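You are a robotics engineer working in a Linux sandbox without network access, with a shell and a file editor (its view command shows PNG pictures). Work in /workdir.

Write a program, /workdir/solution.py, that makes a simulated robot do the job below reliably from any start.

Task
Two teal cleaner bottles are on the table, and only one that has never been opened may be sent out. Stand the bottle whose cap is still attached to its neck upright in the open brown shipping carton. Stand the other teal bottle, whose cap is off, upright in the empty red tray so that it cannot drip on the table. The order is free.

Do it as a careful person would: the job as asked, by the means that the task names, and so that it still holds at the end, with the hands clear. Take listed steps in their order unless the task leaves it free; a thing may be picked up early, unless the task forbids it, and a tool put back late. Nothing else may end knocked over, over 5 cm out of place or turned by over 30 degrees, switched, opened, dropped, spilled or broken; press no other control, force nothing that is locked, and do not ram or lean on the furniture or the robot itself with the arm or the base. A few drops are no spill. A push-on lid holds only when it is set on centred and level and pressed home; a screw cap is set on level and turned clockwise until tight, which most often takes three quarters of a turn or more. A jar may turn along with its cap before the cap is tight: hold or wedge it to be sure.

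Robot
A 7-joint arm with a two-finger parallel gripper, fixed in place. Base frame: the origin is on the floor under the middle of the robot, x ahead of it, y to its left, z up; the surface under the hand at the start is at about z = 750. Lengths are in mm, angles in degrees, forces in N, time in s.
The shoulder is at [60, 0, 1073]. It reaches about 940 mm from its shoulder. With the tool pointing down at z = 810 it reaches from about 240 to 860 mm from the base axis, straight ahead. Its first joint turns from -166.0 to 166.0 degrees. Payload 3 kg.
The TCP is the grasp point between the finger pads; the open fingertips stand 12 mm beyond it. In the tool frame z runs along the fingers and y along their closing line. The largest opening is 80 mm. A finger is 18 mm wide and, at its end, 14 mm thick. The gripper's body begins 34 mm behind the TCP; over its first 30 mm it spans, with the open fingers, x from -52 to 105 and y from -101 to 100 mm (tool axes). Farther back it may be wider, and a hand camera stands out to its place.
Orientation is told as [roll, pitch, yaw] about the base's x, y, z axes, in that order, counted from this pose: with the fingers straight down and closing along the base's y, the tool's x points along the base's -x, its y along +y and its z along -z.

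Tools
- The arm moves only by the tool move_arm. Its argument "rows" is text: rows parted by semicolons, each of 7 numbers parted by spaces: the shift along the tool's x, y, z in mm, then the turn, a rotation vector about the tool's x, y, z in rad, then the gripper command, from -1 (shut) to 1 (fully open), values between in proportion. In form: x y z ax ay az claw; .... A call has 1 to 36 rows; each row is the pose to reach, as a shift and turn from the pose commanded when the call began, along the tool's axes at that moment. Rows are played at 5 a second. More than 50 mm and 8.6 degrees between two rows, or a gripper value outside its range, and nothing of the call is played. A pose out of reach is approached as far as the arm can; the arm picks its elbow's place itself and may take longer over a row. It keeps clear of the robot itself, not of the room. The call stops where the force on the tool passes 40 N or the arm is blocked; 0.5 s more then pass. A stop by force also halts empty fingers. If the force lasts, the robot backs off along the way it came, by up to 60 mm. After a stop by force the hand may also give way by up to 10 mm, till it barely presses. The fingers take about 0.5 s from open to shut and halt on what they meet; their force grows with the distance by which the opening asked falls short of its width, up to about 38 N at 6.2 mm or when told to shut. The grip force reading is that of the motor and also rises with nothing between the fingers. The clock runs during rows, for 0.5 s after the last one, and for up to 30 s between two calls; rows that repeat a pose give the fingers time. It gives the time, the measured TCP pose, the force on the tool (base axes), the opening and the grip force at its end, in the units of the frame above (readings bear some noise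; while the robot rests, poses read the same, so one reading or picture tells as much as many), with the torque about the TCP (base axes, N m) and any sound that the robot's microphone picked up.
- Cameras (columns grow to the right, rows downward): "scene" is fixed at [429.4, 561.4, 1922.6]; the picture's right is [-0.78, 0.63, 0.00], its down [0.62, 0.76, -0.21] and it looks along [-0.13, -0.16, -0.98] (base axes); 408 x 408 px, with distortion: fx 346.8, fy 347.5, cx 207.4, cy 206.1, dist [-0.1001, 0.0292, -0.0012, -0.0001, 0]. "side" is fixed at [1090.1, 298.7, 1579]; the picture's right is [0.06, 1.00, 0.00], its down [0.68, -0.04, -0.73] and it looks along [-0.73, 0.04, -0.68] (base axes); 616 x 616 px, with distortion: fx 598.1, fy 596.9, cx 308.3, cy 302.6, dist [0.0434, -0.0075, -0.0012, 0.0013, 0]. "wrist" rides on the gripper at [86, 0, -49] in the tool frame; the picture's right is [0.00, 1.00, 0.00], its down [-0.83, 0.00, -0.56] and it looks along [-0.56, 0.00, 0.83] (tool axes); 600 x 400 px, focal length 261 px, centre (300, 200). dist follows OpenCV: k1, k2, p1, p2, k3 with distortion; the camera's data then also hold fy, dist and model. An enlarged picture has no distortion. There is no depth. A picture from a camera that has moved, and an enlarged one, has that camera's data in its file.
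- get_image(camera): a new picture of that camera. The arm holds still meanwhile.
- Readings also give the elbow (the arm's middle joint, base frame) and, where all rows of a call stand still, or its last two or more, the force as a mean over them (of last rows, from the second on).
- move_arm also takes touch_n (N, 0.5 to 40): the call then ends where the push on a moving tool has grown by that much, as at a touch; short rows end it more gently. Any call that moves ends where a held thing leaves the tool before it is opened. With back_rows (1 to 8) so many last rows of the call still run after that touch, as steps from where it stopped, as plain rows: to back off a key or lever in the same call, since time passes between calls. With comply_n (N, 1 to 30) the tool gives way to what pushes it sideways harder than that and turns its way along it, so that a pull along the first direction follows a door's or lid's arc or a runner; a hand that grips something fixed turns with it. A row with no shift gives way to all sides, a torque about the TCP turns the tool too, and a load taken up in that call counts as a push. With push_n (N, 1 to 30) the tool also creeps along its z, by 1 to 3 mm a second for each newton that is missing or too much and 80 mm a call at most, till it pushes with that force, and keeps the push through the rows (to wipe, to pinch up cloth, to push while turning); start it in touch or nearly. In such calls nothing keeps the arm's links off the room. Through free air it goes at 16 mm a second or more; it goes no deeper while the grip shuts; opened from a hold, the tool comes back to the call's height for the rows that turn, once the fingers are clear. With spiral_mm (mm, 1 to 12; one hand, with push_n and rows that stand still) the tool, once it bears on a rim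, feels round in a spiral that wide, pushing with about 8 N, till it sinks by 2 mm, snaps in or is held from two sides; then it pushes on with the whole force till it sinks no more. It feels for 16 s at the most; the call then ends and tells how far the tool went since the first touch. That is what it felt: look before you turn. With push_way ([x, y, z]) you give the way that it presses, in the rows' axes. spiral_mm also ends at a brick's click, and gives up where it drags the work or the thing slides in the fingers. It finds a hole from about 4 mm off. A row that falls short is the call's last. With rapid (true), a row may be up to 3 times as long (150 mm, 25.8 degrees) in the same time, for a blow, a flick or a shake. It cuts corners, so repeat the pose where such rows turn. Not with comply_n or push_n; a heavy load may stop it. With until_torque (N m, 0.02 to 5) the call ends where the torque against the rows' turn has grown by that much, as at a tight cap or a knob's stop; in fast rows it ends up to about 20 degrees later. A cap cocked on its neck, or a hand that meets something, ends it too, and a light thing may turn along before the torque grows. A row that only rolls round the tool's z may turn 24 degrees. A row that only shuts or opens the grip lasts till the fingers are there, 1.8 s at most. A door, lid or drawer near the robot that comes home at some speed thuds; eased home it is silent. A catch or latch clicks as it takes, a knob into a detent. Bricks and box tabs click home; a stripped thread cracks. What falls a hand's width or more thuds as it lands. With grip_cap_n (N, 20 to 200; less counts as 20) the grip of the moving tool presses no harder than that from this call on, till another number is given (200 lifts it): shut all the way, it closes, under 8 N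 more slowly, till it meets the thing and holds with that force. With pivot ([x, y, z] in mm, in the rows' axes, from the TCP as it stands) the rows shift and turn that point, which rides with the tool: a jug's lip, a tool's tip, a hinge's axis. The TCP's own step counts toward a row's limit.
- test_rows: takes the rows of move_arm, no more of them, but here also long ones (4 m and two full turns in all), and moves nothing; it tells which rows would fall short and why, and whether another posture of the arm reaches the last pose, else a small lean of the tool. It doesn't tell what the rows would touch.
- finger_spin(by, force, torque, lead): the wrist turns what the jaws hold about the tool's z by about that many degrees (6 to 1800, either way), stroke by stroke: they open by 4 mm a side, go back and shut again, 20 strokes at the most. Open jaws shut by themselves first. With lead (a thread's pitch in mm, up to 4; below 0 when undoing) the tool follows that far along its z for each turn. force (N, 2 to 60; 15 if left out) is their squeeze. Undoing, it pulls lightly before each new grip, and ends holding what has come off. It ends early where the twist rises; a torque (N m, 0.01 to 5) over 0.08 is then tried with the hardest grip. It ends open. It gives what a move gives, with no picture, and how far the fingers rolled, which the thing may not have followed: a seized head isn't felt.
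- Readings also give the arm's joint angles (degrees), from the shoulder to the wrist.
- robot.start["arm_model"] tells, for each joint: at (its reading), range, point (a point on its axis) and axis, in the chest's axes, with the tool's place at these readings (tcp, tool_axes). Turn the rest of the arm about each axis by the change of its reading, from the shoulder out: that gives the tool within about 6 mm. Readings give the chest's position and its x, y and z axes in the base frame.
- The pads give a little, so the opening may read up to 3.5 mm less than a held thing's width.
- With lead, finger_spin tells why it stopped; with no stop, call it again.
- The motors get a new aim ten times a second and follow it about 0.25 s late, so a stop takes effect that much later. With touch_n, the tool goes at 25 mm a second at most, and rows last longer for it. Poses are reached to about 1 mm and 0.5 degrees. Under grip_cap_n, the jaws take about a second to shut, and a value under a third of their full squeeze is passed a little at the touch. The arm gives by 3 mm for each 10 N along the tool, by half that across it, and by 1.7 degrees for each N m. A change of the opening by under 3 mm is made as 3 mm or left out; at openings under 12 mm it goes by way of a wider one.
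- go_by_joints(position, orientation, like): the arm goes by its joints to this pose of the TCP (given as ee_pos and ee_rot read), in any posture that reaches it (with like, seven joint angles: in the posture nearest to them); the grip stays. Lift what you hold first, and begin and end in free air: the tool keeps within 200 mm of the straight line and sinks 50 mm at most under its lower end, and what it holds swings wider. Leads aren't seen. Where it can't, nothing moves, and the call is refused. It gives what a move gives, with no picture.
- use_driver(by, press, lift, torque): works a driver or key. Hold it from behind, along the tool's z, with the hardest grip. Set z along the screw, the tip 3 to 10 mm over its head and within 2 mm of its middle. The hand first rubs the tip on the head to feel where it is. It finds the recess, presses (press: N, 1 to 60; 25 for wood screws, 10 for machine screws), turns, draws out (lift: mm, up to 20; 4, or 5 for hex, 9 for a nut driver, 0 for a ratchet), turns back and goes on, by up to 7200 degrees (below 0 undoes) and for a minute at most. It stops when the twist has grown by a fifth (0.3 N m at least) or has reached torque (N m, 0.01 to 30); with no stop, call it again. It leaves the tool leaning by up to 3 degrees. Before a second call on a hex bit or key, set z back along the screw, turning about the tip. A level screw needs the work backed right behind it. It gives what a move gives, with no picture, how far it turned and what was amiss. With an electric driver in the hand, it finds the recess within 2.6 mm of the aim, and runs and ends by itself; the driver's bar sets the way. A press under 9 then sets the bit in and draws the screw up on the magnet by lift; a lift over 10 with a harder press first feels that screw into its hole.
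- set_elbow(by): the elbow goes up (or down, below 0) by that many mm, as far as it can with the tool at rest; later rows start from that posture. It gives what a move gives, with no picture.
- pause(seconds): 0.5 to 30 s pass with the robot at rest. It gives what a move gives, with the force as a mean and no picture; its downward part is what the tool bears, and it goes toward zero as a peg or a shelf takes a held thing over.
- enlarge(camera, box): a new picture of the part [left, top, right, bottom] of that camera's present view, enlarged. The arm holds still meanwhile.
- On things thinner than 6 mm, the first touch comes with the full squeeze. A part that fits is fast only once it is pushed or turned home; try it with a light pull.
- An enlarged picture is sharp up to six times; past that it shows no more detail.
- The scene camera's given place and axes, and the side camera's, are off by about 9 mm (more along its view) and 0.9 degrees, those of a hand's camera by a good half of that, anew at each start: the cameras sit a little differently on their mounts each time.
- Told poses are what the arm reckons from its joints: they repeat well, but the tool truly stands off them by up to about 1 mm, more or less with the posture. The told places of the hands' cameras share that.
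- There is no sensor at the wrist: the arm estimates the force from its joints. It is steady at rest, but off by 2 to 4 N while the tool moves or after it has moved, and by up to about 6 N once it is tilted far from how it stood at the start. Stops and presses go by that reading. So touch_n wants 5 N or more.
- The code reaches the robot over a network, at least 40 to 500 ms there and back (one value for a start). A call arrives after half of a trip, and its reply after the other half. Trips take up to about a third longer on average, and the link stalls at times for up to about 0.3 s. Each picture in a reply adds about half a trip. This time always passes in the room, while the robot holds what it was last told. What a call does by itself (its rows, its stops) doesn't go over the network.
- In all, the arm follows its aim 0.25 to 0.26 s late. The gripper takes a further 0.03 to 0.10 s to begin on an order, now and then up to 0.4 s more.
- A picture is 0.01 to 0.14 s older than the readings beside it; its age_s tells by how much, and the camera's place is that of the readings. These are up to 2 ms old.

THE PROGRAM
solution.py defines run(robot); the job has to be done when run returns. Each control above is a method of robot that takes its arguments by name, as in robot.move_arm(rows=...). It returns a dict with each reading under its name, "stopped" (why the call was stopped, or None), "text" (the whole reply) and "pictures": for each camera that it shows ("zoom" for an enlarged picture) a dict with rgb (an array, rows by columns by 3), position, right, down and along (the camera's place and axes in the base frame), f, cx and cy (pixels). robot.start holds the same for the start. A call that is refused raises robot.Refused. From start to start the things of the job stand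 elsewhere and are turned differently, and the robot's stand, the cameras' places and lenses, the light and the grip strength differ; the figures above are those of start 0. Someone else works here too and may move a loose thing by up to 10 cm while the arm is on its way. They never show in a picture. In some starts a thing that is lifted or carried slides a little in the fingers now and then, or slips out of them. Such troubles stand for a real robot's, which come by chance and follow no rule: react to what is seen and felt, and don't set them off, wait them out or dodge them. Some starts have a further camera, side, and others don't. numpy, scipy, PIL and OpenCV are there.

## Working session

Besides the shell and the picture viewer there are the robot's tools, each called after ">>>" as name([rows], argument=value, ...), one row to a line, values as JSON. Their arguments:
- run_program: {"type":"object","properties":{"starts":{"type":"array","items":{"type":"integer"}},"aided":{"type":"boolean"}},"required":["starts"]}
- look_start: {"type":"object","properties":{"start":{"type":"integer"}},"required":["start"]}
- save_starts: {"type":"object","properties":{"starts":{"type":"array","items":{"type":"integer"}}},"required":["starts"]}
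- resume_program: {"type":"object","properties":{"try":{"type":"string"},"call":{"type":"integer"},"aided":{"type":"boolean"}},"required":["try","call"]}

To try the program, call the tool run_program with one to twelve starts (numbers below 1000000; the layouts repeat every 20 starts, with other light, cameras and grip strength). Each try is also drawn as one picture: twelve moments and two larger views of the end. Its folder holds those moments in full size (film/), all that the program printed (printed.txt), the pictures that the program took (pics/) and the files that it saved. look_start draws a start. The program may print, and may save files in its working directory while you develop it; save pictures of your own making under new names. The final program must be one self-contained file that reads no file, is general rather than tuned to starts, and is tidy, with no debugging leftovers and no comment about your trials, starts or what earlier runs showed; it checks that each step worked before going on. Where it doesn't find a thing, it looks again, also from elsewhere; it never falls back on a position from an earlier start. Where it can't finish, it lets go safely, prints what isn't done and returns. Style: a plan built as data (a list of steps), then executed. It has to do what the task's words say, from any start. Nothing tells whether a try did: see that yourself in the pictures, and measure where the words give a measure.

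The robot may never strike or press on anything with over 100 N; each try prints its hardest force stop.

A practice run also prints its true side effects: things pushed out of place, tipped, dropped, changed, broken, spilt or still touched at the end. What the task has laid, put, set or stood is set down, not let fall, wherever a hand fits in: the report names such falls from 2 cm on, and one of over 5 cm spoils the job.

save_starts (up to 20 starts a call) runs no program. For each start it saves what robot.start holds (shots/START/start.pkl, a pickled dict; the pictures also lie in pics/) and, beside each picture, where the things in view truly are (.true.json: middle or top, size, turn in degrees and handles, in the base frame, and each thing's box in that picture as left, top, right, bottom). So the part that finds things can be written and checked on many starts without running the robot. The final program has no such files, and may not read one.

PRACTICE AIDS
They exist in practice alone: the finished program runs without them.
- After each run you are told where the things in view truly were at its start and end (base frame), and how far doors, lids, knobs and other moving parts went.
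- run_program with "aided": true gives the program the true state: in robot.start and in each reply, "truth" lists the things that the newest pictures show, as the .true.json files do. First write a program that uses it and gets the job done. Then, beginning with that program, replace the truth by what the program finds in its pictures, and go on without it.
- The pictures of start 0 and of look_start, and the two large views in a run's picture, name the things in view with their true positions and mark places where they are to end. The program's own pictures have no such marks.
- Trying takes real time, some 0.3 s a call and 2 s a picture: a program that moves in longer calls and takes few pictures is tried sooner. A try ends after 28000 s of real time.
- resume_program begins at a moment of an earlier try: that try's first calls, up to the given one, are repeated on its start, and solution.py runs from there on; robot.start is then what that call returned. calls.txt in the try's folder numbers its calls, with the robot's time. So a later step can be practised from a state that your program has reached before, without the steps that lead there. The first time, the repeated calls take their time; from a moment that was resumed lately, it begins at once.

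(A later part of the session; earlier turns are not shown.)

```bash
cd /workdir; ls; ls dev; wc -l dev/part1.py dev/part2.py; cat dev/build.sh; cat dev/part1.py
```

```text
dev
pics
runs
shots
solution.py
start0
view
aided1.py
aided2.py
build.sh
cal_test.py
col.py
data.py
exp1.py
exp2.py
exp3.py
exp4.py
exp5.py
exp6.py
exp7.py
fitpad.py
fitpad2.py
fitprof.py
fitshape.py
lib0.py
lib1.py
log.txt
mount.pkl
mount4.pkl
ov.py
ov1.py
pad.pkl
padview.py
part1.py
part2.py
prof.pkl
prof.py
show1.py
show2.py
sil.py
sol.py
t0.py
t1.py
t2.py
t3.py
truecal.py
vis.py
  425 dev/part1.py
  448 dev/part2.py
  873 total
#!/bin/bash
cd /workdir/dev
if [ "$1" = final ]; then cat part1.py part2.py | grep -v '#DEV' > ../solution.py; else cat part1.py part2.py $1 > ../solution.py; fi
cat part1.py part2.py > sol.py
python3 -c "import ast;ast.parse(open('../solution.py').read())"
"""Stand the capped teal bottle in the brown carton and the open one in the red tray.

The things are found by fitting their shapes to pictures of the hand camera, whose mount is
first measured on the finger pads. Each bottle is taken by its neck, carried low, set down by
touch and checked. Lengths are in mm, angles in degrees, all in the robot's base frame.
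"""
from collections import namedtuple

import cv2
import numpy as np
from scipy.spatial.transform import Rotation

TABLE = 750.0
SHOULDER = np.array([60.0, 0.0, 1073.0])
X, Y, UP = np.eye(3)
CELL = 6.0
GRID = np.dstack(np.meshgrid(np.arange(-600, 1100, CELL), np.arange(-1050, 1050, CELL)))
IN_REACH = np.abs(np.linalg.norm(GRID - SHOULDER[:2], axis=2) - 640) < 340

ON_TABLE = np.diag([4.0, 4, 0, 0, 0, 12])[[0, 1, 5]]
FREELY = np.diag([4.0, 4, 4, 3, 3, 8])

Pose = namedtuple("Pose", "origin axes")
LOG = open("log.txt", "w")  #DEV
def note(*a): print(*a, file=LOG, flush=True)  #DEV


class Setback(Exception):
    """A step did not have the effect that it should have."""


# ---------------------------------------------------------------- geometry

def turn(axis, degrees):
    return Rotation.from_rotvec(np.radians(degrees) * np.asarray(axis, float)).as_matrix()


def unit(v):
    return v / (np.linalg.norm(v, axis=-1, keepdims=True) + 1e-9)


def ramp(x, zero, one):
    return np.clip((x - zero) / (one - zero), 0, 1)


def azimuth(v):
    return np.degrees(np.arctan2(v[1], v[0]))


def bearing(point):
    return azimuth(point[:2] - SHOULDER[:2])


def radius(point):
    return np.linalg.norm(point[:2] - SHOULDER[:2])


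def polar(r, angle, z):
    return np.r_[SHOULDER[:2] + r * turn(UP, angle)[:2, 0], z]


def apart(a, b):
    return np.linalg.norm(a[..., :2] - b[..., :2], axis=-1)


def standing(x, y, yaw):
    return Pose(np.array([x, y, TABLE]), turn(UP, yaw))


def to_base(pose, points):
    return pose.origin + points @ pose.axes.T


def to_local(pose, points):
    return (points - pose.origin) @ pose.axes


def lean(pose):
    return np.degrees(np.arccos(np.clip(pose.axes[2, 2], -1, 1)))


def nudged(pose, change, about):
    """The pose turned about one of its own points by change[3:], then shifted by change[:3]."""
    axes = turn(change[3:], 1) @ pose.axes
    return Pose(to_base(pose, about) + change[:3] - axes @ about, axes)


def along_lines(polylines, spacing):
    """Evenly spaced points on these polylines, and the direction of the line at each."""
    points, tangents = [], []
    for corners in map(np.array, polylines):
        for a, b in zip(corners[:-1], corners[1:]):
            n = max(2, int(np.linalg.norm(b - a) / spacing))
            points.append(a + np.outer(np.arange(n) + 0.5, b - a) / n)
            tangents.append(np.tile(unit(b - a), (n, 1)))
    return np.vstack(points), np.vstack(tangents)


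def lattice(*ranges):
    return np.stack(np.meshgrid(*ranges, indexing="ij"), -1).reshape(-1, len(ranges)).astype(float)


def climb(score, x, steps, levels):
    """Pattern search for the highest score; each row of steps is one way to vary x."""
    x, steps = np.array(x, float), np.array(steps, float)
    steps = np.diag(steps) if steps.ndim == 1 else steps
    best = score(x)
    for _ in range(levels):
        for _ in range(15):
            before = x
            for step in steps:
                for trial in (x + step, x - step):
                    value = score(trial)
                    if value > best:
                        x, best = trial, value
                        break
            if x is before:
                break
            value = score(2 * x - before)
            if value > best:
                x, best = 2 * x - before, value
        steps = steps / 2
    return x, best


# ---------------------------------------------------------------- pictures

def blur(image, sigma):
    return cv2.GaussianBlur(image, (0, 0), sigma)


def read(image, uv):
    """The image's values at these pixel positions; zero outside of it."""
    where = np.clip(uv, -99, 9999).astype(np.float32).reshape(-1, uv.shape[-2], 2) - 0.5
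    return cv2.remap(image, where, None, cv2.INTER_LINEAR).reshape(uv.shape[:-1] + image.shape[2:])


def doubled(way):
    """Code for the direction of a line, to be multiplied with an edge map."""
    x, y = way[..., 0], way[..., 1]
    return np.stack([y * y - x * x, -2 * x * y], -1)


def edge_map(rgb):
    """Strength and direction of the edges, evened out for the local contrast."""
    dx, dy = (cv2.Sobel(rgb, cv2.CV_32F, *order, scale=1 / 8) for order in ((1, 0), (0, 1)))
    xx, yy, xy = (dx * dx).sum(2), (dy * dy).sum(2), (dx * dy).sum(2)
    size = np.sqrt(xx + yy) + 1e-3
    return np.dstack([xx - yy, 2 * xy]) / (size * (2 * blur(size, 3) + 5))[..., None]


class View:
    """One picture with its camera, split into layers of colours and edges."""

    def __init__(self, picture, on_hand, mount=np.zeros(4)):
        self.picture = picture
        rgb = blur(picture["rgb"].astype(np.float32), 0.6)
        r, g, b = cv2.split(rgb)
        hue, saturation, value = cv2.split(cv2.cvtColor(rgb, cv2.COLOR_RGB2HSV))
        hue = (hue + 90) % 360 - 90
        cyan = np.minimum(g, b) - r - 0.8 * np.maximum(b - g, 0) - 0.35 * np.maximum(g - b, 0)
        seen = np.pad(np.ones_like(value[4:-4, 4:-4]), 4)
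        if on_hand:
            seen[260:, :230] = seen[260:, -230:] = 0
        self.layers = {
            "rgb": rgb,
            "value": value,
            "seen": seen,
            "edges": edge_map(rgb),
            "teal": ramp(cyan / (g + 12), 0.12, 0.32),
            "red": ramp(hue, -2, 4) * ramp(hue, 21, 15) * ramp(saturation, 0.45, 0.6),
            "brown": ramp(hue, 13, 19) * ramp(hue, 44, 36) * ramp(saturation, 0.2, 0.33),
            "bare": ramp(saturation, 0.32, 0.22) * ramp(value, 40, 70),
        }
        self.remount(mount)

    def remount(self, mount):
        """Correct the camera's told place by a shift in its own axes and a roll."""
        told = np.array([self.picture[key] for key in ("right", "down", "along")], float).T
        self.camera = Pose(self.picture["position"] + told @ mount[:3], told @ turn(UP, mount[3]))

    def project(self, points):
        lens = self.picture
        local = to_local(self.camera, points)
        depth = np.maximum(local[..., 2], 1)
        x, y = local[..., 0] / depth, local[..., 1] / depth
        if "dist" in lens:
            k1, k2, p1, p2, k3 = lens["dist"]
            rr = np.minimum(x * x + y * y, 1)
            k = 1 + rr * (k1 + rr * (k2 + rr * k3))
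            x, y = (x * k + 2 * p1 * x * y + p2 * (rr + 2 * x * x),
                    y * k + 2 * p2 * x * y + p1 * (rr + 2 * y * y))
        return np.stack([lens["f"] * x + lens["cx"], lens.get("fy", lens["f"]) * y + lens["cy"]], -1)

    def layer(self, name, sigma=0):
        if not sigma:
            return self.layers[name]
        if (name, sigma) not in self.layers:
            self.layers[name, sigma] = blur(self.layers[name], sigma)
        return self.layers[name, sigma]

    def at(self, name, points, sigma=0):
        return read(self.layer(name, sigma), self.project(points))

    def edges_along(self, points, tangents, sigma):
        uv = self.project(points)
        way = unit(self.project(points + tangents) - uv)
        return (read(self.layer("edges", sigma), uv) * doubled(way)).sum(-1)


def from_above(views, name, z):
    """Map of a layer on the level plane at z: the mean over the views that show each cell."""
    points = np.dstack([GRID, np.full(GRID.shape[:2], z)])
    total, count = 0, 0
    for view in views:
        seen = view.at("seen", points)[..., None]
        found = edge_map(view.at("rgb", points)) if name == "edges" else view.at(name, points)[..., None]
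        total, count = total + seen * found, count + seen
    return np.squeeze(total / np.maximum(count, 1))


def cell_of(points):
    return (points[..., :2] - GRID[0, 0]) / CELL + 0.5


def correlate(image, offsets, weights):
    """For each cell of a map, the weighted mean of its values at these offsets (mm)."""
    cells = np.round(offsets[:, :2] / CELL).astype(int)
    half = np.abs(cells).max()
    kernel = np.zeros((2 * half + 1, 2 * half + 1), np.float32)
    np.add.at(kernel, (cells[:, 1] + half, cells[:, 0] + half), weights / len(cells))
    return cv2.filter2D(image, -1, kernel, borderType=cv2.BORDER_CONSTANT)


def measure_mount(views, hand):
    """How the hand camera sits, from the outline of the open jaws' black pads.

    hand is the hand's pose in the last view. Returns the mount and the contrast along the outline.
    """
    pad = [(9.1, 42, 8), (9.1, 49.5, 8), (10, 49, -7), (-8.6, 48.8, -7), (-8.6, 43, -7)]
    points, tangents = along_lines([pad, [(x, -y, z) for x, y, z in pad[::-1]]], 1.5)
    points, tangents = to_base(hand, points), tangents @ hand.axes.T
    shade = np.mean([np.log((np.minimum(view.layer("value"), 130) + 20) / 150) for view in views], 0)
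    view = views[-1]

    def contrast(image, shifted, gap):
        uv = view.project(shifted)
        out = unit(view.project(shifted + tangents) - uv)[..., ::-1] * [gap, -gap]
        return (read(image, uv + out) - read(image, uv - out)).mean(-1)

    def score(mount):
        view.remount(mount)
        return contrast(shade, points, 2)

    view.remount(np.zeros(4))
    shifts = lattice(np.arange(-21, 22, 1.5), np.arange(-21, 22, 1.5), np.arange(-30, 31, 2))
    coarse = contrast(blur(shade, 2), points - (shifts @ view.camera.axes.T)[:, None], 4)
    shade = blur(shade, 1)
    return climb(score, np.r_[shifts[coarse.argmax()], 0], [1, 1, 1, 0.3], 4)


# ---------------------------------------------------------------- the things

class Container:
    """An open box of one colour, known by its half length and width, its height and its flaps."""

    def __init__(self, name, colour, length, width, height, flap=None):
        self.name, self.colour, self.height = name, colour, height
        self.inside = np.array([length - 5, width - 5])
        corners = np.array([(1, 1), (-1, 1), (-1, -1), (1, -1), (1, 1)]) * [length, width]
        edges = [np.c_[corners, np.full(5, height)]]
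        self.level_edges = {height: along_lines(edges, CELL)}
        walls = [np.c_[corners, np.full(5, z)] for z in np.linspace(10, height, 4)]
        for side in (1, -1) if flap else ():
            hinge = np.array([(-length, side * width, height), (length, side * width, height)])
            out = np.array([0, side * flap[0], flap[1]])
            edges.append([hinge[0], hinge[0] + out, hinge[1] + out, hinge[1]])
            walls += [hinge + share * out for share in (0.25, 0.5, 0.75, 1)]
        if flap:
            self.level_edges[height + flap[1]] = along_lines([edge[1:3] for edge in edges[1:]], CELL)
        self.edges = along_lines(edges, 8)
        self.walls = along_lines(walls, 10)[0]
        self.opening = lattice(np.linspace(-1, 1, 11), np.linspace(-1, 1, 7), [1]) * np.r_[self.inside - 6, height]

    def search(self, views):
        """The likeliest pose anywhere in reach."""
        colour = from_above(views, self.colour, TABLE + self.height)
        maps = {z: cv2.split(blur(from_above(views, "edges", TABLE + z), 1)) for z in self.level_edges}
        found = []
        for yaw in range(0, 180, 4):
            back = turn(UP, -yaw)
            score = 0
            for z, (points, tangents) in self.level_edges.items():
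                for image, weights in zip(maps[z], doubled(tangents @ back).T):
                    score = score + correlate(image, points @ back, weights)
            score = (score + 0.2) * correlate(colour, self.opening @ back, 1.0) * IN_REACH
            found.append((score.max(), *GRID.reshape(-1, 2)[score.argmax()], yaw))
        return standing(*max(found)[1:]) if max(found)[0] > 0.1 else None

    def confirm(self, views, pose):
        """The best pose near this one, or None if the views don't bear it out."""
        def score(x, sigma):
            trial = standing(*x)
            points, tangents = to_base(trial, self.edges[0]), self.edges[1] @ trial.axes.T
            return sum(view.edges_along(points, tangents, sigma).sum() for view in views)

        x = np.r_[pose.origin[:2], azimuth(pose.axes[:, 0])]
        x, _ = climb(lambda x: score(x, 2.5), x, [3, 3, 1.5], 1)
        x, total = climb(lambda x: score(x, 1), x, [1.5, 1.5, 0.8], 2)
        pose = standing(*x)
        outline, opening = to_base(pose, self.edges[0]), to_base(pose, self.opening)
        free = [view.at("seen", outline) * (1 - view.at("teal", outline)) for view in views]
        shown = [view.at("seen", opening) * (1 - view.at("teal", opening)) for view in views]
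        coloured = sum(weight @ view.at(self.colour, opening) for weight, view in zip(shown, views))
        self.q = (np.max(free, 0).mean(), total / (np.sum(free) + 1), coloured / (np.sum(shown) + 1))  #DEV
        note(self.name, np.round(x), np.round(self.q, 2))  #DEV
        sound = (np.max(free, 0).mean() > 0.45 and total > 0.36 * np.sum(free)
                 and coloured > 0.78 * np.sum(shown) > 8)
        return pose if sound else None

    def room(self, pose, points):
        """The least level distance from these points to the walls; negative if one is outside."""
        return (self.inside - np.abs(to_local(pose, points)[..., :2])).min()


class Bottle:
    """A bottle made of rings: height, the two half widths, and how square the ring is."""

    BODY = [(0, 47, 28, 2.6), (10, 49.5, 30.2, 2.6), (45, 49.5, 30.2, 2.6), (80, 49.5, 30.2, 2.6),
            (115, 49.5, 30.2, 2.6), (150, 49.5, 30.2, 2.6), (161, 48.8, 29.9, 2.6), (172, 46, 28.6, 2.5),
            (185, 38, 25.4, 2.4), (200, 28.6, 22.3, 2.2), (212, 23, 20, 2), (224, 18.3, 18, 2)]

    def __init__(self, name, capped, top_rings):
        self.name, self.capped = name, capped
        z, a, b, n = np.array(self.BODY + [(z, r, r, 2) for z, r in top_rings]).T[..., None]
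        angles = np.radians(np.arange(0, 360, 10))
        c, s = np.cos(angles), np.sin(angles)
        scale = (np.abs(c) ** n + np.abs(s) ** n) ** (-1 / n)
        self.rings = np.dstack([a * scale * c, b * scale * s, z + 0 * angles])
        self.around = (np.roll(self.rings, -1, 1) - np.roll(self.rings, 1, 1)) / 2
        self.normals = unit(np.cross(self.around, np.gradient(self.rings, axis=0)))
        self.top, self.neck_width = z[-1, 0], 2 * a[-2, 0]
        self.walls = np.vstack([self.rings[:, ::2].reshape(-1, 3), self.rings[-1, ::2] + (251 - self.top) * UP])
        self.core = (self.rings[4::2, ::6] * [0.55, 0.8, 1]).reshape(-1, 3)

    def outline(self, eye):
        """Points where lines of sight from the eye graze the surface, with their normals."""
        both = np.dstack([self.rings, self.normals])
        facing = ((eye - self.rings) * self.normals).sum(2)
        found = []
        for a, b, p, q in ((facing, np.roll(facing, 1, 1), both, np.roll(both, 1, 1)),
                           (facing[1:], facing[:-1], both[1:], both[:-1])):
            cut = a * b < 0
            found.append(p[cut] + (q[cut] - p[cut]) * (a[cut] / (a[cut] - b[cut]))[:, None])
        return np.hsplit(np.vstack(found), 2)

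    def match(self, views, pose, sigma):
        """How well the outline and the top rim lie on teal-backed edges."""
        total, count = 0, 0
        for view in views:
            points, normals = self.outline(to_local(pose, view.camera.origin))
            uv = view.project(to_base(pose, points))
            out = unit(view.project(to_base(pose, points + normals)) - uv)
            teal, gap = view.layer("teal", sigma), (2 + sigma) * out
            step = read(teal, uv - gap) - read(teal, uv + gap)
            edge = -(read(view.layer("edges", sigma), uv) * doubled(out)).sum(1)
            rim = view.edges_along(to_base(pose, self.rings[-1]), unit(self.around[-1]) @ pose.axes.T, sigma)
            total += (edge + 0.5 * step).mean() + rim.mean()
            count += read(view.layer("seen"), uv).mean()
        return total / max(count, 1)

    def refine(self, views, pose, ways, about=120 * UP):
        """The best pose that these ways of moving reach from this one, and its match."""
        change = np.zeros(6)
        for sigma, size, levels in ((3, 1, 2), (1, 0.4, 3)):
            change, value = climb(lambda c: self.match(views, nudged(pose, c, about), sigma),
                                  change, size * ways, levels)
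        return nudged(pose, change, about), value

    def filled(self, views, points):
        """The share of these points that the views show as teal."""
        seen = sum(view.at("seen", points).mean(-1) for view in views)
        teal = sum((view.at("seen", points) * view.at("teal", points, 1)).mean(-1) for view in views)
        return teal / np.maximum(seen, 0.8)

    def mouth_shade(self, views, pose):
        """Brightness of the top over that of the shoulder: an open mouth is dark."""
        top = to_base(pose, self.rings[-1] * [0.6, 0.6, 1])
        shoulder = to_base(pose, self.rings[9])
        ratios = [np.median(view.at("value", top)) / (np.percentile(view.at("value", shoulder), 70) + 1)
                  for view in views if view.at("seen", top).min() > 0.5]
        return np.median(ratios) if ratios else np.nan

    def is_it(self, views, pose, value):
        """Whether this fit is good, and the top is what this bottle's top should be."""
        shade = self.mouth_shade(views, pose)
        note(self.name, np.round(pose.origin, 1), round(azimuth(pose.axes[:, 0])), round(lean(pose), 1), "match %.2f shade %.2f" % (value, shade))  #DEV
        return value > 0.78 and (shade > 0.62 if self.capped else shade < 0.7)

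    def search(self, views):
        """Where this bottle stands upright in the views, or None."""
        spots = GRID[IN_REACH & (from_above(views, "teal", TABLE + 190) > 0.3)][:30000]
        if not len(spots):
            return None
        fill = self.filled(views, np.c_[spots, np.full(len(spots), TABLE)][:, None] + self.core)
        fits = []
        while len(fits) < 10 and fill.max() > 0.55:
            spot = spots[fill.argmax()]
            fill[apart(spots, spot) < 18] = 0
            rough = [climb(lambda x: self.match(views, standing(*x), 4), [*spot, yaw], [6, 6, 20], 1)
                     for yaw in (0, 60, 120)]
            fits.append(self.refine(views, standing(*max(rough, key=lambda fit: fit[1])[0]), ON_TABLE))
        fits.sort(key=lambda fit: -fit[1])
        return next((pose for pose, value in fits if self.is_it(views, pose, value)), None)

    def confirm(self, views, pose):
        """The best upright pose near this one, or None if the views don't bear it out."""
        pose, value = self.refine(views, standing(*pose.origin[:2], azimuth(pose.axes[:, 0])), ON_TABLE)
        return pose if self.is_it(views, pose, value) else None


CARTON = Container("brown carton", "brown", 119, 89, 100, flap=(38, 81))
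TRAY = Container("red tray", "red", 130, 75, 50)
CAPPED = Bottle("capped bottle", True, [(228, 17.5), (229, 19.2), (236, 19.2), (243, 19.2), (250, 19.1), (252, 18.3)])
OPEN = Bottle("open bottle", False, [(230, 17), (235, 16.9)])
```

```bash
cd /workdir; cat dev/part2.py
```

```text
# ---------------------------------------------------------------- the arm

GRIP = 235.0        # height on a bottle at which the pads hold it
CARRY = 74.0        # least height of a carried bottle's foot over the table
TWIST = -15.0       # the usual twist: the hand camera looks back from the far side
HAND_BOXES = np.array([[(-11, 38, -34), (11, 70, 12)], [(-11, -70, -34), (11, -38, 12)],
                       [(-52, -101, -64), (105, 101, -34)], [(-60, -105, -210), (110, 105, -64)]])


def hand_at(aim):
    """The hand's pose for an aim: x, y, z, twist from the outward bearing, and forward tilt."""
    axes = turn(UP, bearing(aim) + aim[3]) @ turn(Y, -aim[4]) @ np.diag([1.0, -1.0, -1.0])
    return Pose(np.array(aim[:3], float), axes)


def shifted(aim, shift):
    return np.r_[aim[:3] + shift, aim[3:]]


def backed_off(aim, distance):
    return shifted(aim, -distance * hand_at(aim).axes[:, 2])


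def stretch(aim):
    """The distance from the shoulder to the wrist."""
    hand = hand_at(aim)
    along = hand.axes[:, 2]
    arm = hand.origin - 207 * along - SHOULDER
    return np.linalg.norm(arm - 88 * unit(arm - (arm @ along) * along))


def hand_clearance(aim, points):
    """The least distance from the open hand to these points and to the table."""
    hand = hand_at(aim)
    middle, half = HAND_BOXES.mean(1), np.ptp(HAND_BOXES, axis=1) / 2
    lowest = (to_base(hand, middle)[:, 2] - half @ np.abs(hand.axes[2])).min()
    outside = (np.abs(to_local(hand, points)[:, None] - middle) - half).max(2)
    return min(lowest - TABLE, outside.min(initial=999))


class Arm:
    """The arm, its jaws and its camera."""

    def __init__(self, robot):
        self.robot, self.reply = robot, robot.start
        self.opening = 80.0
        self.mount = np.zeros(4)

    @property
    def pose(self):
        turned = Rotation.from_euler("xyz", self.reply["ee_rot"], degrees=True).as_matrix()
        return Pose(np.array(self.reply["ee_pos"], float), turned @ np.diag([-1.0, 1.0, -1.0]))

    @property
    def aim(self):
        origin, axes = self.pose
        heading = azimuth(axes[:, 1]) + 90
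        tilt = np.degrees(np.arctan2(axes[:, 2] @ turn(UP, heading)[:, 0], -axes[2, 2]))
        return np.r_[origin, (heading - bearing(origin) + 315) % 360 - 315, tilt]

    @property
    def holding(self):
        return self.opening == 0 and self.reply["width"] > 20

    def play(self, rows, **options):
        """Play rows of shift and turn with the jaws as they are set; returns why it stopped."""
        text = ";".join(" ".join(f"{v:.4f}" for v in (*row, self.opening / 40 - 1)) for row in rows)
        self.reply = self.robot.move_arm(rows=text, **options)
        l = self.reply; note("  ", l["time_s"], np.round(self.aim, 1).tolist(), "F", l["wrist_force"], "w", l["width"], len(rows), str(l["stopped"] or "")[:70], [x for x in l["text"].split("\n") if x.startswith("heard") or "short" in x] or "")  #DEV
        return self.reply["stopped"]

    def set_jaws(self, opening, rows):
        self.opening = opening
        self.play(np.zeros((rows, 6)))

    def move(self, *aims, pace=40, within=6, **options):
        """Go through these aims at pace mm a row. With touch_n, returns whether it touched."""
        path = np.array([self.aim, *aims], float)
        steps = np.diff(path, axis=0)
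        turns = np.hypot(np.diff([bearing(aim) + aim[3] for aim in path]), steps[:, 4])
        effort = np.r_[0, np.cumsum(np.maximum(np.linalg.norm(steps[:, :3], axis=1) / pace, turns / 6) + 1e-6)]
        marks = np.linspace(0, effort[-1], int(np.ceil(effort[-1])) + 1)[1:]
        poses = [hand_at([np.interp(mark, effort, column) for column in path.T]) for mark in [*marks, marks[-1]]]
        size, loaded = (26 if turns.sum() > 150 else 36), self.holding
        for first in range(0, len(poses), size):
            hand = self.pose
            stopped = self.play([np.r_[to_local(hand, origin), Rotation.from_matrix(hand.axes.T @ axes).as_rotvec()]
                                 for origin, axes in poses[first:first + size]], **options)
            if loaded and not self.holding:
                raise Setback("the bottle slipped out of the fingers")
            if stopped and "touch_n" in options:
                return True
            if stopped:
                raise Setback(f"the arm stopped: {stopped}")
        if np.linalg.norm(self.pose.origin - path[-1, :3]) > within:
            raise Setback("the arm fell short of its aim")
        return False

    def view(self):
        return View(self.robot.get_image(camera="wrist")["pictures"]["wrist"], True, self.mount)

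    def rise(self):
        """Bring the hand straight up, clear of the things on the table."""
        aim = self.aim
        if aim[2] < 1100:
            inward = polar(min(radius(aim), 700), bearing(aim), 1130)
            self.move(np.r_[aim[:2], max(aim[2], 1045), aim[3:]], np.r_[inward, aim[3:]], within=40)

    def look_from(self, aim):
        self.rise()
        self.move(aim, within=40)
        return self.view()

    def look_at(self, point):
        r = radius(point)
        tilt = 22 + 0.1 * np.clip(r - 680, 0, 200)
        return self.look_from(np.r_[polar(np.clip(r - 40, 380, 640), bearing(point), 1200), TWIST, tilt])


# ---------------------------------------------------------------- the way to carry a bottle

class Terrain:
    """Heights of the known things, and where the table is bare."""

    FOOT = np.vstack([OPEN.rings[1, ::2, :2], OPEN.rings[1, ::9, :2] / 2])

    def __init__(self, points, bare):
        heights = np.zeros(GRID.shape[:2], np.float32)
        cells = np.clip(cell_of(points).astype(int), 0, np.array(heights.shape[::-1]) - 1)
        np.maximum.at(heights, (cells[:, 1], cells[:, 0]), points[:, 2] - TABLE)
        self.heights = cv2.dilate(heights, cv2.getStructuringElement(cv2.MORPH_ELLIPSE, (7, 7)))
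        self.bare = bare

    def highest_under(self, spots, yaw):
        """The highest thing under a bottle at these spots that keeps this yaw to the bearing."""
        heading = unit(spots - SHOULDER[:2]).view(complex) * np.exp(1j * np.radians(yaw))
        foot = spots.view(complex) + heading * (self.FOOT @ [1, 1j])
        cells = cell_of(np.stack([foot.real, foot.imag], -1))
        return read(self.heights, cells.reshape(len(spots), -1, 2)).reshape(foot.shape).max(-1)

    def route(self, start, goal, yaw):
        """Places for the bottle's foot from start to goal, low and over bare table where it can be.

        yaw is the bottle's yaw counted from the bearing.
        """
        start, goal = start[:2], goal[:2]
        choices = lattice(np.radians(np.arange(0, 360, 10)), np.arange(-160, 161, 40), np.arange(-160, 161, 40))
        gate = goal + min(200, 0.8 * apart(start, goal)) * np.c_[np.cos(choices[:, 0]), np.sin(choices[:, 0])]
        corners = np.stack(np.broadcast_arrays(start, (start + gate) / 2 + choices[:, 1:], gate, goal), 1)
        share = (np.arange(15)[:, None] + 0.5) / 15
        legs = np.diff(corners, axis=1)[:, :, None]
        spots = (corners[:, :-1, None] + share * legs).reshape(len(corners), -1, 2)
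        under = self.highest_under(spots, yaw)
        risk = (1 + 3 * (1 - read(self.bare, cell_of(spots))) + 3 * (under > 20)
                + 0.08 * np.maximum(under - 50, 0) + 20 * (1 - read(IN_REACH.astype(np.float32), cell_of(spots))))
        best = corners[(risk * np.repeat(np.linalg.norm(legs, axis=3)[..., 0], 15, 1)).sum(1).argmin()]
        spots = np.vstack([start, along_lines([best], 6)[0], goal])
        gone = np.r_[0, np.cumsum(apart(spots[1:], spots[:-1]))]
        needed = np.maximum(self.highest_under(spots[None], yaw)[0] + 24, CARRY)
        heights = (needed - 1.5 * np.abs(gone[:, None] - gone)).max(1)
        return np.c_[spots, TABLE + heights]


# ---------------------------------------------------------------- the steps

class Job:
    """What is known about the table, and the steps that a plan is made of."""

    def __init__(self, robot):
        self.robot, self.arm = robot, Arm(robot)
        self.known = {}
        self.bare = np.ones(GRID.shape[:2], np.float32)
        self.middle = self.arm.pose.origin
        self.held = None        # the bottle's pose in the hand's frame
        self.way = []           # places of the bottle's foot that are still ahead
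        self.trail = []         # aims that led here from where the bottle was picked up

    def obstacles(self, bottle):
        return np.vstack([to_base(pose, thing.walls) for thing, pose in self.known.items() if thing is not bottle])

    def sweep(self, point, wide):
        """Views from several places around this point."""
        stations = [(520, 25, 34), (520, 0, 34), (520, -25, 34)]
        if wide:
            stations = [(470, -55, 38), (600, -18, 42), (600, 18, 42), (470, 55, 38), (400, 0, 20)]
        return [self.arm.look_from(np.r_[polar(r, bearing(point) + aside, 1250), TWIST, tilt])
                for r, aside, tilt in stations]

    def find(self, thing):
        """Look closely at the thing where it was last seen, and search wider until it is found."""
        for attempt in range(4):
            lead = self.known.pop(thing, None)
            if lead:
                views = [self.arm.look_at(lead.origin)]
                pose = self.spot(thing, views, lead)
                if pose and apart(pose.origin, lead.origin) < 50:
                    return views
                if pose:
                    continue
            lead = thing.search(self.sweep(lead.origin if lead else self.middle, wide=attempt % 2))
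            if lead:
                self.known[thing] = lead
        raise Setback(f"the {thing.name} was not found")

    def spot(self, thing, views, lead):
        """The thing's pose in these views, at the lead or elsewhere; it is noted as known."""
        pose = thing.confirm(views, lead)
        if not pose:
            lead = thing.search(views)
            pose = lead and thing.confirm(views, lead)
        if pose:
            self.known[thing] = pose
        return pose

    def survey(self):
        """Look over the table, measure the hand camera's mount and note where the things are."""
        fixed = [View(picture, False) for name, picture in self.robot.start["pictures"].items() if name != "wrist"]
        if fixed:
            teal = blur(from_above(fixed, "teal", TABLE + 150), 4) * IN_REACH
            if teal.max() > 0.2:
                self.middle = GRID[teal > 0.5 * teal.max()].mean(0)
        for wide in (False, True):
            views = self.sweep(self.middle, wide)
            mount, contrast = measure_mount(views, self.arm.pose)
            note("mount", mount, contrast)  #DEV
            if contrast > 0.4:
                break
        else:
            raise Setback("the finger pads were not seen")
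        self.arm.mount = mount
        for view in views:
            view.remount(mount)
        self.bare = blur(ramp(from_above(views, "bare", TABLE) + from_above(views, "teal", TABLE), 0, 0.7), 6)
        for thing in (CAPPED, OPEN, CARTON, TRAY):
            lead = thing.search(views)
            if lead:
                self.known[thing] = lead

    def locate(self, bottle, container):
        """Look at the container, then at the bottle and its neighbour."""
        self.find(container)
        views = self.find(bottle)
        other = OPEN if bottle is CAPPED else CAPPED
        if other in self.known and apart(self.known[other].origin, self.known[bottle].origin) < 250:
            self.spot(other, views, self.known[other])

    def choose_grip(self, bottle, container):
        """The least tilt that reaches the whole way, and a twist that keeps the hand off the rest."""
        pose, points = self.known[bottle], self.obstacles(bottle)
        yaw = azimuth(pose.axes[:, 0]) - bearing(pose.origin)
        way = Terrain(points, self.bare).route(pose.origin, self.known[container].origin, yaw)
        tilt = next((tilt for tilt in range(0, 45, 5)
                     if max(stretch(np.r_[foot + GRIP * UP, TWIST, tilt]) for foot in way[::4]) < 680), 45)
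        aims = [np.r_[pose.origin + GRIP * UP, TWIST + more, tilt] for more in (0, 15, -20, -40, -60, -80)]
        return max(aims, key=lambda aim: min(hand_clearance(aim, points), 8))

    def grasp(self, bottle, container):
        """Centre the hand over the bottle by sight, go down and take it by its neck."""
        aim = self.choose_grip(bottle, container)
        for _ in range(4):
            self.arm.move(backed_off(aim, 65))
            pose = self.spot(bottle, [self.arm.view()], self.known[bottle])
            if not pose or apart(pose.origin, aim) > 30:
                raise Setback(f"the {bottle.name} is no longer where it was")
            off, aim[:2] = apart(pose.origin, aim), pose.origin[:2]
            if off < 6:
                break
        self.arm.move(backed_off(aim, 50), aim, pace=15, within=4)
        self.arm.set_jaws(0, 4)
        if abs(self.arm.reply["width"] - bottle.neck_width) > 3.5:
            raise Setback(f"the fingers did not close on the neck of the {bottle.name}")
        self.note_held(pose)
        self.trail = [aim]

    def note_held(self, pose):
        hand = self.arm.pose
        self.held = Pose(to_local(hand, pose.origin), hand.axes.T @ pose.axes)

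    def held_pose(self):
        hand = self.arm.pose
        return Pose(to_base(hand, self.held.origin), hand.axes @ self.held.axes)

    def check_held(self, bottle, views):
        """See how the bottle now sits in the fingers: it may have slid or swung."""
        pose = self.held_pose()
        starts = [Pose(pose.origin - slide * pose.axes[:, 2], pose.axes) for slide in (0, 8, 16)]
        pose, value = max((bottle.refine(views, start, FREELY / 2, about=GRIP * UP) for start in starts),
                          key=lambda fit: fit[1])
        note("held", np.round(pose.origin - self.held_pose().origin, 1), np.round(pose.origin, 1), round(lean(pose), 1), round(value, 2))  #DEV
        if value > 0.5:
            self.note_held(pose)
        return self.held_pose()

    def aim_for(self, foot, twist, tilt):
        """The aim that brings the held bottle's foot to this place."""
        aim = np.r_[foot, twist, tilt]
        for _ in range(3):
            aim[:3] = foot - hand_at(aim).axes @ self.held.origin
        return aim

    def carry_towards(self, bottle, container, stop_short):
        """Carry the bottle along a fresh route until it is this far from the container's middle."""
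        pose, goal = self.held_pose(), self.known[container].origin
        twist, tilt = self.arm.aim[3:]
        yaw = azimuth(pose.axes[:, 0]) - bearing(pose.origin)
        way = Terrain(self.obstacles(bottle), self.bare).route(pose.origin, goal, yaw)
        way = way[:np.flatnonzero(apart(way, goal) >= stop_short).max(initial=0) + 1]
        aims = [self.aim_for(foot, twist, tilt) for foot in way]
        self.trail += aims
        self.arm.move(*aims, pace=20, within=10)

    def carry(self, bottle, container):
        """Carry the bottle up to the container, look at both once more, and go on over its middle."""
        self.carry_towards(bottle, container, 215)
        views = [self.arm.view()]
        if lean(self.check_held(bottle, views)) > 8:
            raise Setback(f"the {bottle.name} hangs askew")
        if not self.spot(container, views, self.known[container]):
            raise Setback(f"the {container.name} is no longer where it was")
        self.carry_towards(bottle, container, 0)

    def lower(self, bottle, floor):
        """Lower the held bottle until it is felt, and seen, to stand on this floor."""
        height = self.held_pose().origin[2] - floor
        if height > 30:
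            self.arm.move(shifted(self.arm.aim, (25 - height) * UP), pace=15, within=10)
        for push in (8, 11, 14):
            height = self.held_pose().origin[2] - floor
            touched = self.arm.move(shifted(self.arm.aim, -(height + 12) * UP), pace=3, within=20, touch_n=push)
            if touched and self.held_pose().origin[2] < floor + 4:
                return
            if self.check_held(bottle, [self.arm.view()]).origin[2] < floor + 5 and touched:
                return
        raise Setback(f"the {bottle.name} does not come to stand")

    def set_down(self, bottle, container):
        self.lower(bottle, TABLE + 3)

    def let_go(self, bottle, container=None):
        """Open in two stages and draw back, once the bottle is seen to be free of both fingers."""
        arm = self.arm
        pose = self.known[bottle] = self.held_pose()
        for _ in range(4):
            arm.set_jaws(bottle.neck_width + 6, 4)
            arm.set_jaws(80, 2)
            views, across = [arm.view()], arm.pose.axes[:, 1]
            starts = [Pose(pose.origin + aside * across, pose.axes) for aside in (0, -20, 20)]
            fit, _ = max((bottle.refine(views, start, ON_TABLE) for start in starts), key=lambda fit: fit[1])
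            note("let go", np.round(to_local(arm.pose, to_base(fit, GRIP * UP)), 1), round(_, 2))  #DEV
            if abs(to_local(arm.pose, to_base(fit, GRIP * UP))[1]) < 14:
                break
            self.rock_free(bottle)
        self.held = None
        arm.move(backed_off(arm.aim, 70), pace=15, within=30)

    def rock_free(self, bottle):
        """A cap clings to a pad: hold the bottle down and rock the hand with the jaws close around it."""
        arm, aim = self.arm, self.arm.aim
        arm.set_jaws(bottle.neck_width + 10, 3)
        swing = 0.12 * np.sin(np.linspace(0, 2 * np.pi, 17))
        arm.play(np.outer(np.r_[np.zeros(5), swing], [0, 0, 0, 1, 0, 0]), push_n=15, push_way=list(-arm.pose.axes[2]))
        arm.move(shifted(arm.aim, 6 * UP), within=15)
        arm.move(np.r_[aim[:2], arm.aim[2], aim[3:]], within=15)

    def confirm(self, bottle, container):
        """See that the bottle stands upright inside the container."""
        views = self.find(bottle)
        if not self.spot(container, views, self.known.get(container) or self.known[bottle]):
            self.find(container)
        pose = self.known[bottle]
        free = bottle.refine(views, pose, FREELY)[0]
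        room = container.room(self.known[container], to_base(pose, bottle.rings[0]))
        note("confirm lean %.1f room %.1f" % (lean(free), room), np.round(free.origin))  #DEV
        if lean(free) > 8 or room < -8:
            raise Setback(f"the {bottle.name} does not stand in the {container.name}")

    def make_safe(self, bottle):
        """After a setback: take a held bottle back, set it down and clear the hand."""
        arm = self.arm
        if self.held and arm.holding:
            here = np.argmin([np.linalg.norm(aim[:3] - arm.pose.origin) for aim in self.trail])
            for action in (lambda: arm.move(*self.trail[max(here, 1):0:-1], pace=20, within=30),
                           lambda: self.lower(bottle, TABLE)):
                try:
                    action()
                except Setback:
                    continue
        if self.held and arm.holding:
            self.let_go(bottle)
        elif arm.opening < 80:
            if self.held:
                self.known[bottle] = self.held_pose()
            self.held = None
            arm.set_jaws(80, 8)
            arm.move(backed_off(arm.aim, 60), pace=15, within=60)


# ---------------------------------------------------------------- the plan

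DELIVERIES = {CAPPED: CARTON, OPEN: TRAY}
MOST_SETBACKS = 12

Step = namedtuple("Step", "action things")


def delivery(bottle):
    actions = (Job.locate, Job.grasp, Job.carry, Job.set_down, Job.let_go, Job.confirm)
    return [Step(action, (bottle, DELIVERIES[bottle])) for action in actions]


def build_plan():
    last_checks = [Step(Job.confirm, pair) for pair in DELIVERIES.items()]
    return [Step(Job.survey, ()), *delivery(CAPPED), *delivery(OPEN), *last_checks[:1]]


def run(robot):
    job, plan = Job(robot), build_plan()
    setbacks, undone = [], []
    while plan:
        step = plan.pop(0)
        note("==", step.action.__name__, [t.name for t in step.things])  #DEV
        try:
            step.action(job, *step.things)
        except (Setback, robot.Refused) as trouble:
            print(f"{step.action.__name__}: {trouble}")
            note("!!", trouble)  #DEV
            if not step.things:
                undone = list(DELIVERIES)
                break
            bottle = step.things[0]
            try:
                job.make_safe(bottle)
            except (Setback, robot.Refused) as trouble:
                print(f"make_safe: {trouble}")
            while plan and plan[0].things == step.things:
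                plan.pop(0)
            setbacks.append(bottle)
            if setbacks.count(bottle) < MOST_SETBACKS:
                plan = delivery(bottle) + plan
            else:
                undone.append(bottle)
                plan = [later for later in plan if later.things != step.things]
    for bottle in undone:
        print(f"Not done: the {bottle.name} does not stand in the {DELIVERIES[bottle].name}.")
    if not undone:
        print("Both bottles stand where they belong.")
```

```bash
cd /workdir; ./dev/build.sh; wc -l solution.py; ls runs | tail -5
```

```text
873 solution.py
014_start19
014_start7
015_start19
016_start19
017_start19
```

>>> run_program(starts=[1,2,4,5], aided=false)

```text
start 1: the program ran to its end; ended at 380 s after 244 calls; force stops 0; side effects: none; picture: runs/018_start1/film.png
truly, at the start (base frame, mm): cleaner bottle middle [558.0, 426.0, 874.0], turned 37.0 degrees; shipping carton top [656.0, 228.0, 752.0], turned -73.0 degrees; cleaner bottle middle [434.0, 605.0, 874.0], turned -33.0 degrees; outgoing post tray top [113.0, 769.0, 752.0], turned -4.0 degrees; shipping carton front flap middle [554.0, 197.0, 891.0], turned to 115.0 degrees (shut 0.0, open 130.0); lid middle [558.0, 426.0, 989.0], turned 37.0 degrees; shipping carton middle [656.0, 228.0, 800.0], turned -73.0 degrees; shipping carton back flap middle [758.0, 259.0, 891.0], turned to 115.0 degrees (shut 0.0, open 130.0)
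truly, at the end (base frame, mm): cleaner bottle middle [558.0, 433.0, 874.0], turned 36.0 degrees; shipping carton top [656.0, 228.0, 752.0], turned -73.0 degrees; cleaner bottle middle [113.0, 771.0, 878.0], turned -5.0 degrees; outgoing post tray top [113.0, 769.0, 752.0], turned -4.0 degrees
truly, parts that move: shipping carton front flap turns from 0 (shut) to 130 (open) degrees: 115 at the start, 115 to 115 on the way, 115 at the end; shipping carton back flap turns from 0 (shut) to 130 (open) degrees: 115 at the start, 115 to 115 on the way, 115 at the end; adding machine zero key slides from 0 (shut) to 3 (open) mm: -0 at the start, -0 to -0 on the way, -0 at the end; heavy stapler lever turns from 0 (shut) to 32 (open) degrees: -0 at the start, -0 to -0 on the way, -0 at the end; postal scale tare key slides from 0 (shut) to 3 (open) mm: -0 at the start, -0 to -0 on the way, -0 at the end; postal scale power key slides from 0 (shut) to 3 (open) mm: -0 at the start, -0 to -0 on the way, -0 at the end
carry: the brown carton is no longer where it was
carry: the brown carton is no longer where it was
carry: the brown carton is no longer where it was
carry: the brown carton is no longer where it was
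carry: the brown carton is no longer where it was
carry: the brown carton is no longer where it was
carry: the brown carton is no longer where it was
carry: the brown carton is no longer where it was
carry: the brown carton is no longer where it was
carry: the brown carton is no longer where it was
carry: the brown carton is no longer where it was
carry: the brown carton is no longer where it was
Not done: the capped bottle does not stand in the brown carton.

start 2: the program ran to its end; ended at 476 s after 244 calls; force stops 0; side effects: none; picture: runs/018_start2/film.png
truly, at the start (base frame, mm): cleaner bottle middle [491.0, 494.0, 874.0], turned 132.0 degrees; shipping carton top [627.0, 336.0, 752.0], turned 46.0 degrees; cleaner bottle middle [373.0, 607.0, 874.0], turned 20.0 degrees; outgoing post tray top [132.0, 812.0, 752.0], turned 175.0 degrees; lid middle [491.0, 494.0, 989.0], turned 132.0 degrees
truly, at the end (base frame, mm): cleaner bottle middle [495.0, 491.0, 874.0], turned 136.0 degrees; shipping carton top [627.0, 336.0, 752.0], turned 46.0 degrees; cleaner bottle middle [134.0, 813.0, 878.0], turned 42.0 degrees; outgoing post tray top [132.0, 812.0, 752.0], turned 175.0 degrees
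truly, parts that move: shipping carton back flap turns from 0 (shut) to 130 (open) degrees: 115 at the start, 115 to 115 on the way, 115 at the end; shipping carton front flap turns from 0 (shut) to 130 (open) degrees: 115 at the start, 115 to 115 on the way, 115 at the end; postal scale tare key slides from 0 (shut) to 3 (open) mm: -0 at the start, -0 to -0 on the way, -0 at the end
carry: the brown carton is no longer where it was
carry: the brown carton is no longer where it was
carry: the brown carton is no longer where it was
carry: the brown carton is no longer where it was
carry: the brown carton is no longer where it was
carry: the brown carton is no longer where it was
carry: the brown carton is no longer where it was
carry: the brown carton is no longer where it was
carry: the brown carton is no longer where it was
carry: the brown carton is no longer where it was
carry: the brown carton is no longer where it was
carry: the brown carton is no longer where it was
Not done: the capped bottle does not stand in the brown carton.

start 4: the program ran to its end; ended at 767 s after 446 calls; force stops 0; side effects: floor cleaner tipped; staple strip was pushed out of place; picture: runs/018_start4/film.png
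truly, at the start (base frame, mm): cleaner bottle middle [479.0, 416.0, 874.0], turned -13.0 degrees; shipping carton top [684.0, 282.0, 752.0], turned -56.0 degrees; cleaner bottle middle [371.0, 650.0, 874.0], turned 155.0 degrees; outgoing post tray top [188.0, 769.0, 752.0], turned -39.0 degrees
truly, at the end (base frame, mm): cleaner bottle middle [605.0, 266.0, 877.0], turned -34.0 degrees; shipping carton top [664.0, 275.0, 752.0], turned -50.0 degrees; cleaner bottle middle [433.0, 830.0, 781.0], turned 156.0 degrees; outgoing post tray top [188.0, 769.0, 752.0], turned -39.0 degrees; lid middle [605.0, 266.0, 993.0], turned -34.0 degrees; shipping carton front flap middle [575.0, 200.0, 885.0], turned to 130.0 degrees (shut 0.0, open 130.0); shipping carton back flap middle [746.0, 344.0, 890.0], turned to 116.7 degrees (shut 0.0, open 130.0); shipping carton middle [664.0, 275.0, 800.0], turned -50.0 degrees
truly, parts that move: shipping carton front flap turns from 0 (shut) to 130 (open) degrees: 115 at the start, 115 to 130 on the way, 130 at the end; shipping carton back flap turns from 0 (shut) to 130 (open) degrees: 115 at the start, 115 to 116.7 on the way, 116.7 at the end; heavy stapler lever turns from 0 (shut) to 32 (open) degrees: -0 at the start, -0 to -0 on the way, -0 at the end
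carry: the bottle slipped out of the fingers
carry: the brown carton is no longer where it was
carry: the bottle slipped out of the fingers
locate: the open bottle was not found
locate: the open bottle was not found
locate: the open bottle was not found
locate: the open bottle was not found
locate: the open bottle was not found
locate: the open bottle was not found
locate: the open bottle was not found
locate: the open bottle was not found
locate: the open bottle was not found
locate: the open bottle was not found
locate: the open bottle was not found
Not done: the open bottle does not stand in the red tray.

start 5: the program ran to its end; ended at 389 s after 244 calls; force stops 0; side effects: none; picture: runs/018_start5/film.png
truly, at the start (base frame, mm): cleaner bottle middle [541.0, 20.0, 874.0], turned -78.0 degrees; shipping carton top [567.0, -218.0, 752.0], turned 58.0 degrees; cleaner bottle middle [508.0, 332.0, 874.0], turned -134.0 degrees; outgoing post tray top [521.0, 597.0, 752.0], turned -87.0 degrees
truly, at the end (base frame, mm): cleaner bottle middle [543.0, 19.0, 874.0], turned -78.0 degrees; shipping carton top [567.0, -218.0, 752.0], turned 58.0 degrees; cleaner bottle middle [522.0, 598.0, 878.0], turned -118.0 degrees; outgoing post tray top [521.0, 597.0, 752.0], turned -87.0 degrees
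truly, parts that move: shipping carton back flap turns from 0 (shut) to 130 (open) degrees: 115 at the start, 115 to 115 on the way, 115 at the end; shipping carton front flap turns from 0 (shut) to 130 (open) degrees: 115 at the start, 115 to 115 on the way, 115 at the end; postal scale tare key slides from 0 (shut) to 3 (open) mm: -0 at the start, -0 to -0 on the way, -0 at the end
carry: the brown carton is no longer where it was
carry: the brown carton is no longer where it was
carry: the brown carton is no longer where it was
carry: the brown carton is no longer where it was
carry: the brown carton is no longer where it was
carry: the brown carton is no longer where it was
carry: the brown carton is no longer where it was
carry: the brown carton is no longer where it was
carry: the brown carton is no longer where it was
carry: the brown carton is no longer where it was
carry: the brown carton is no longer where it was
carry: the brown carton is no longer where it was
Not done: the capped bottle does not stand in the brown carton.
```

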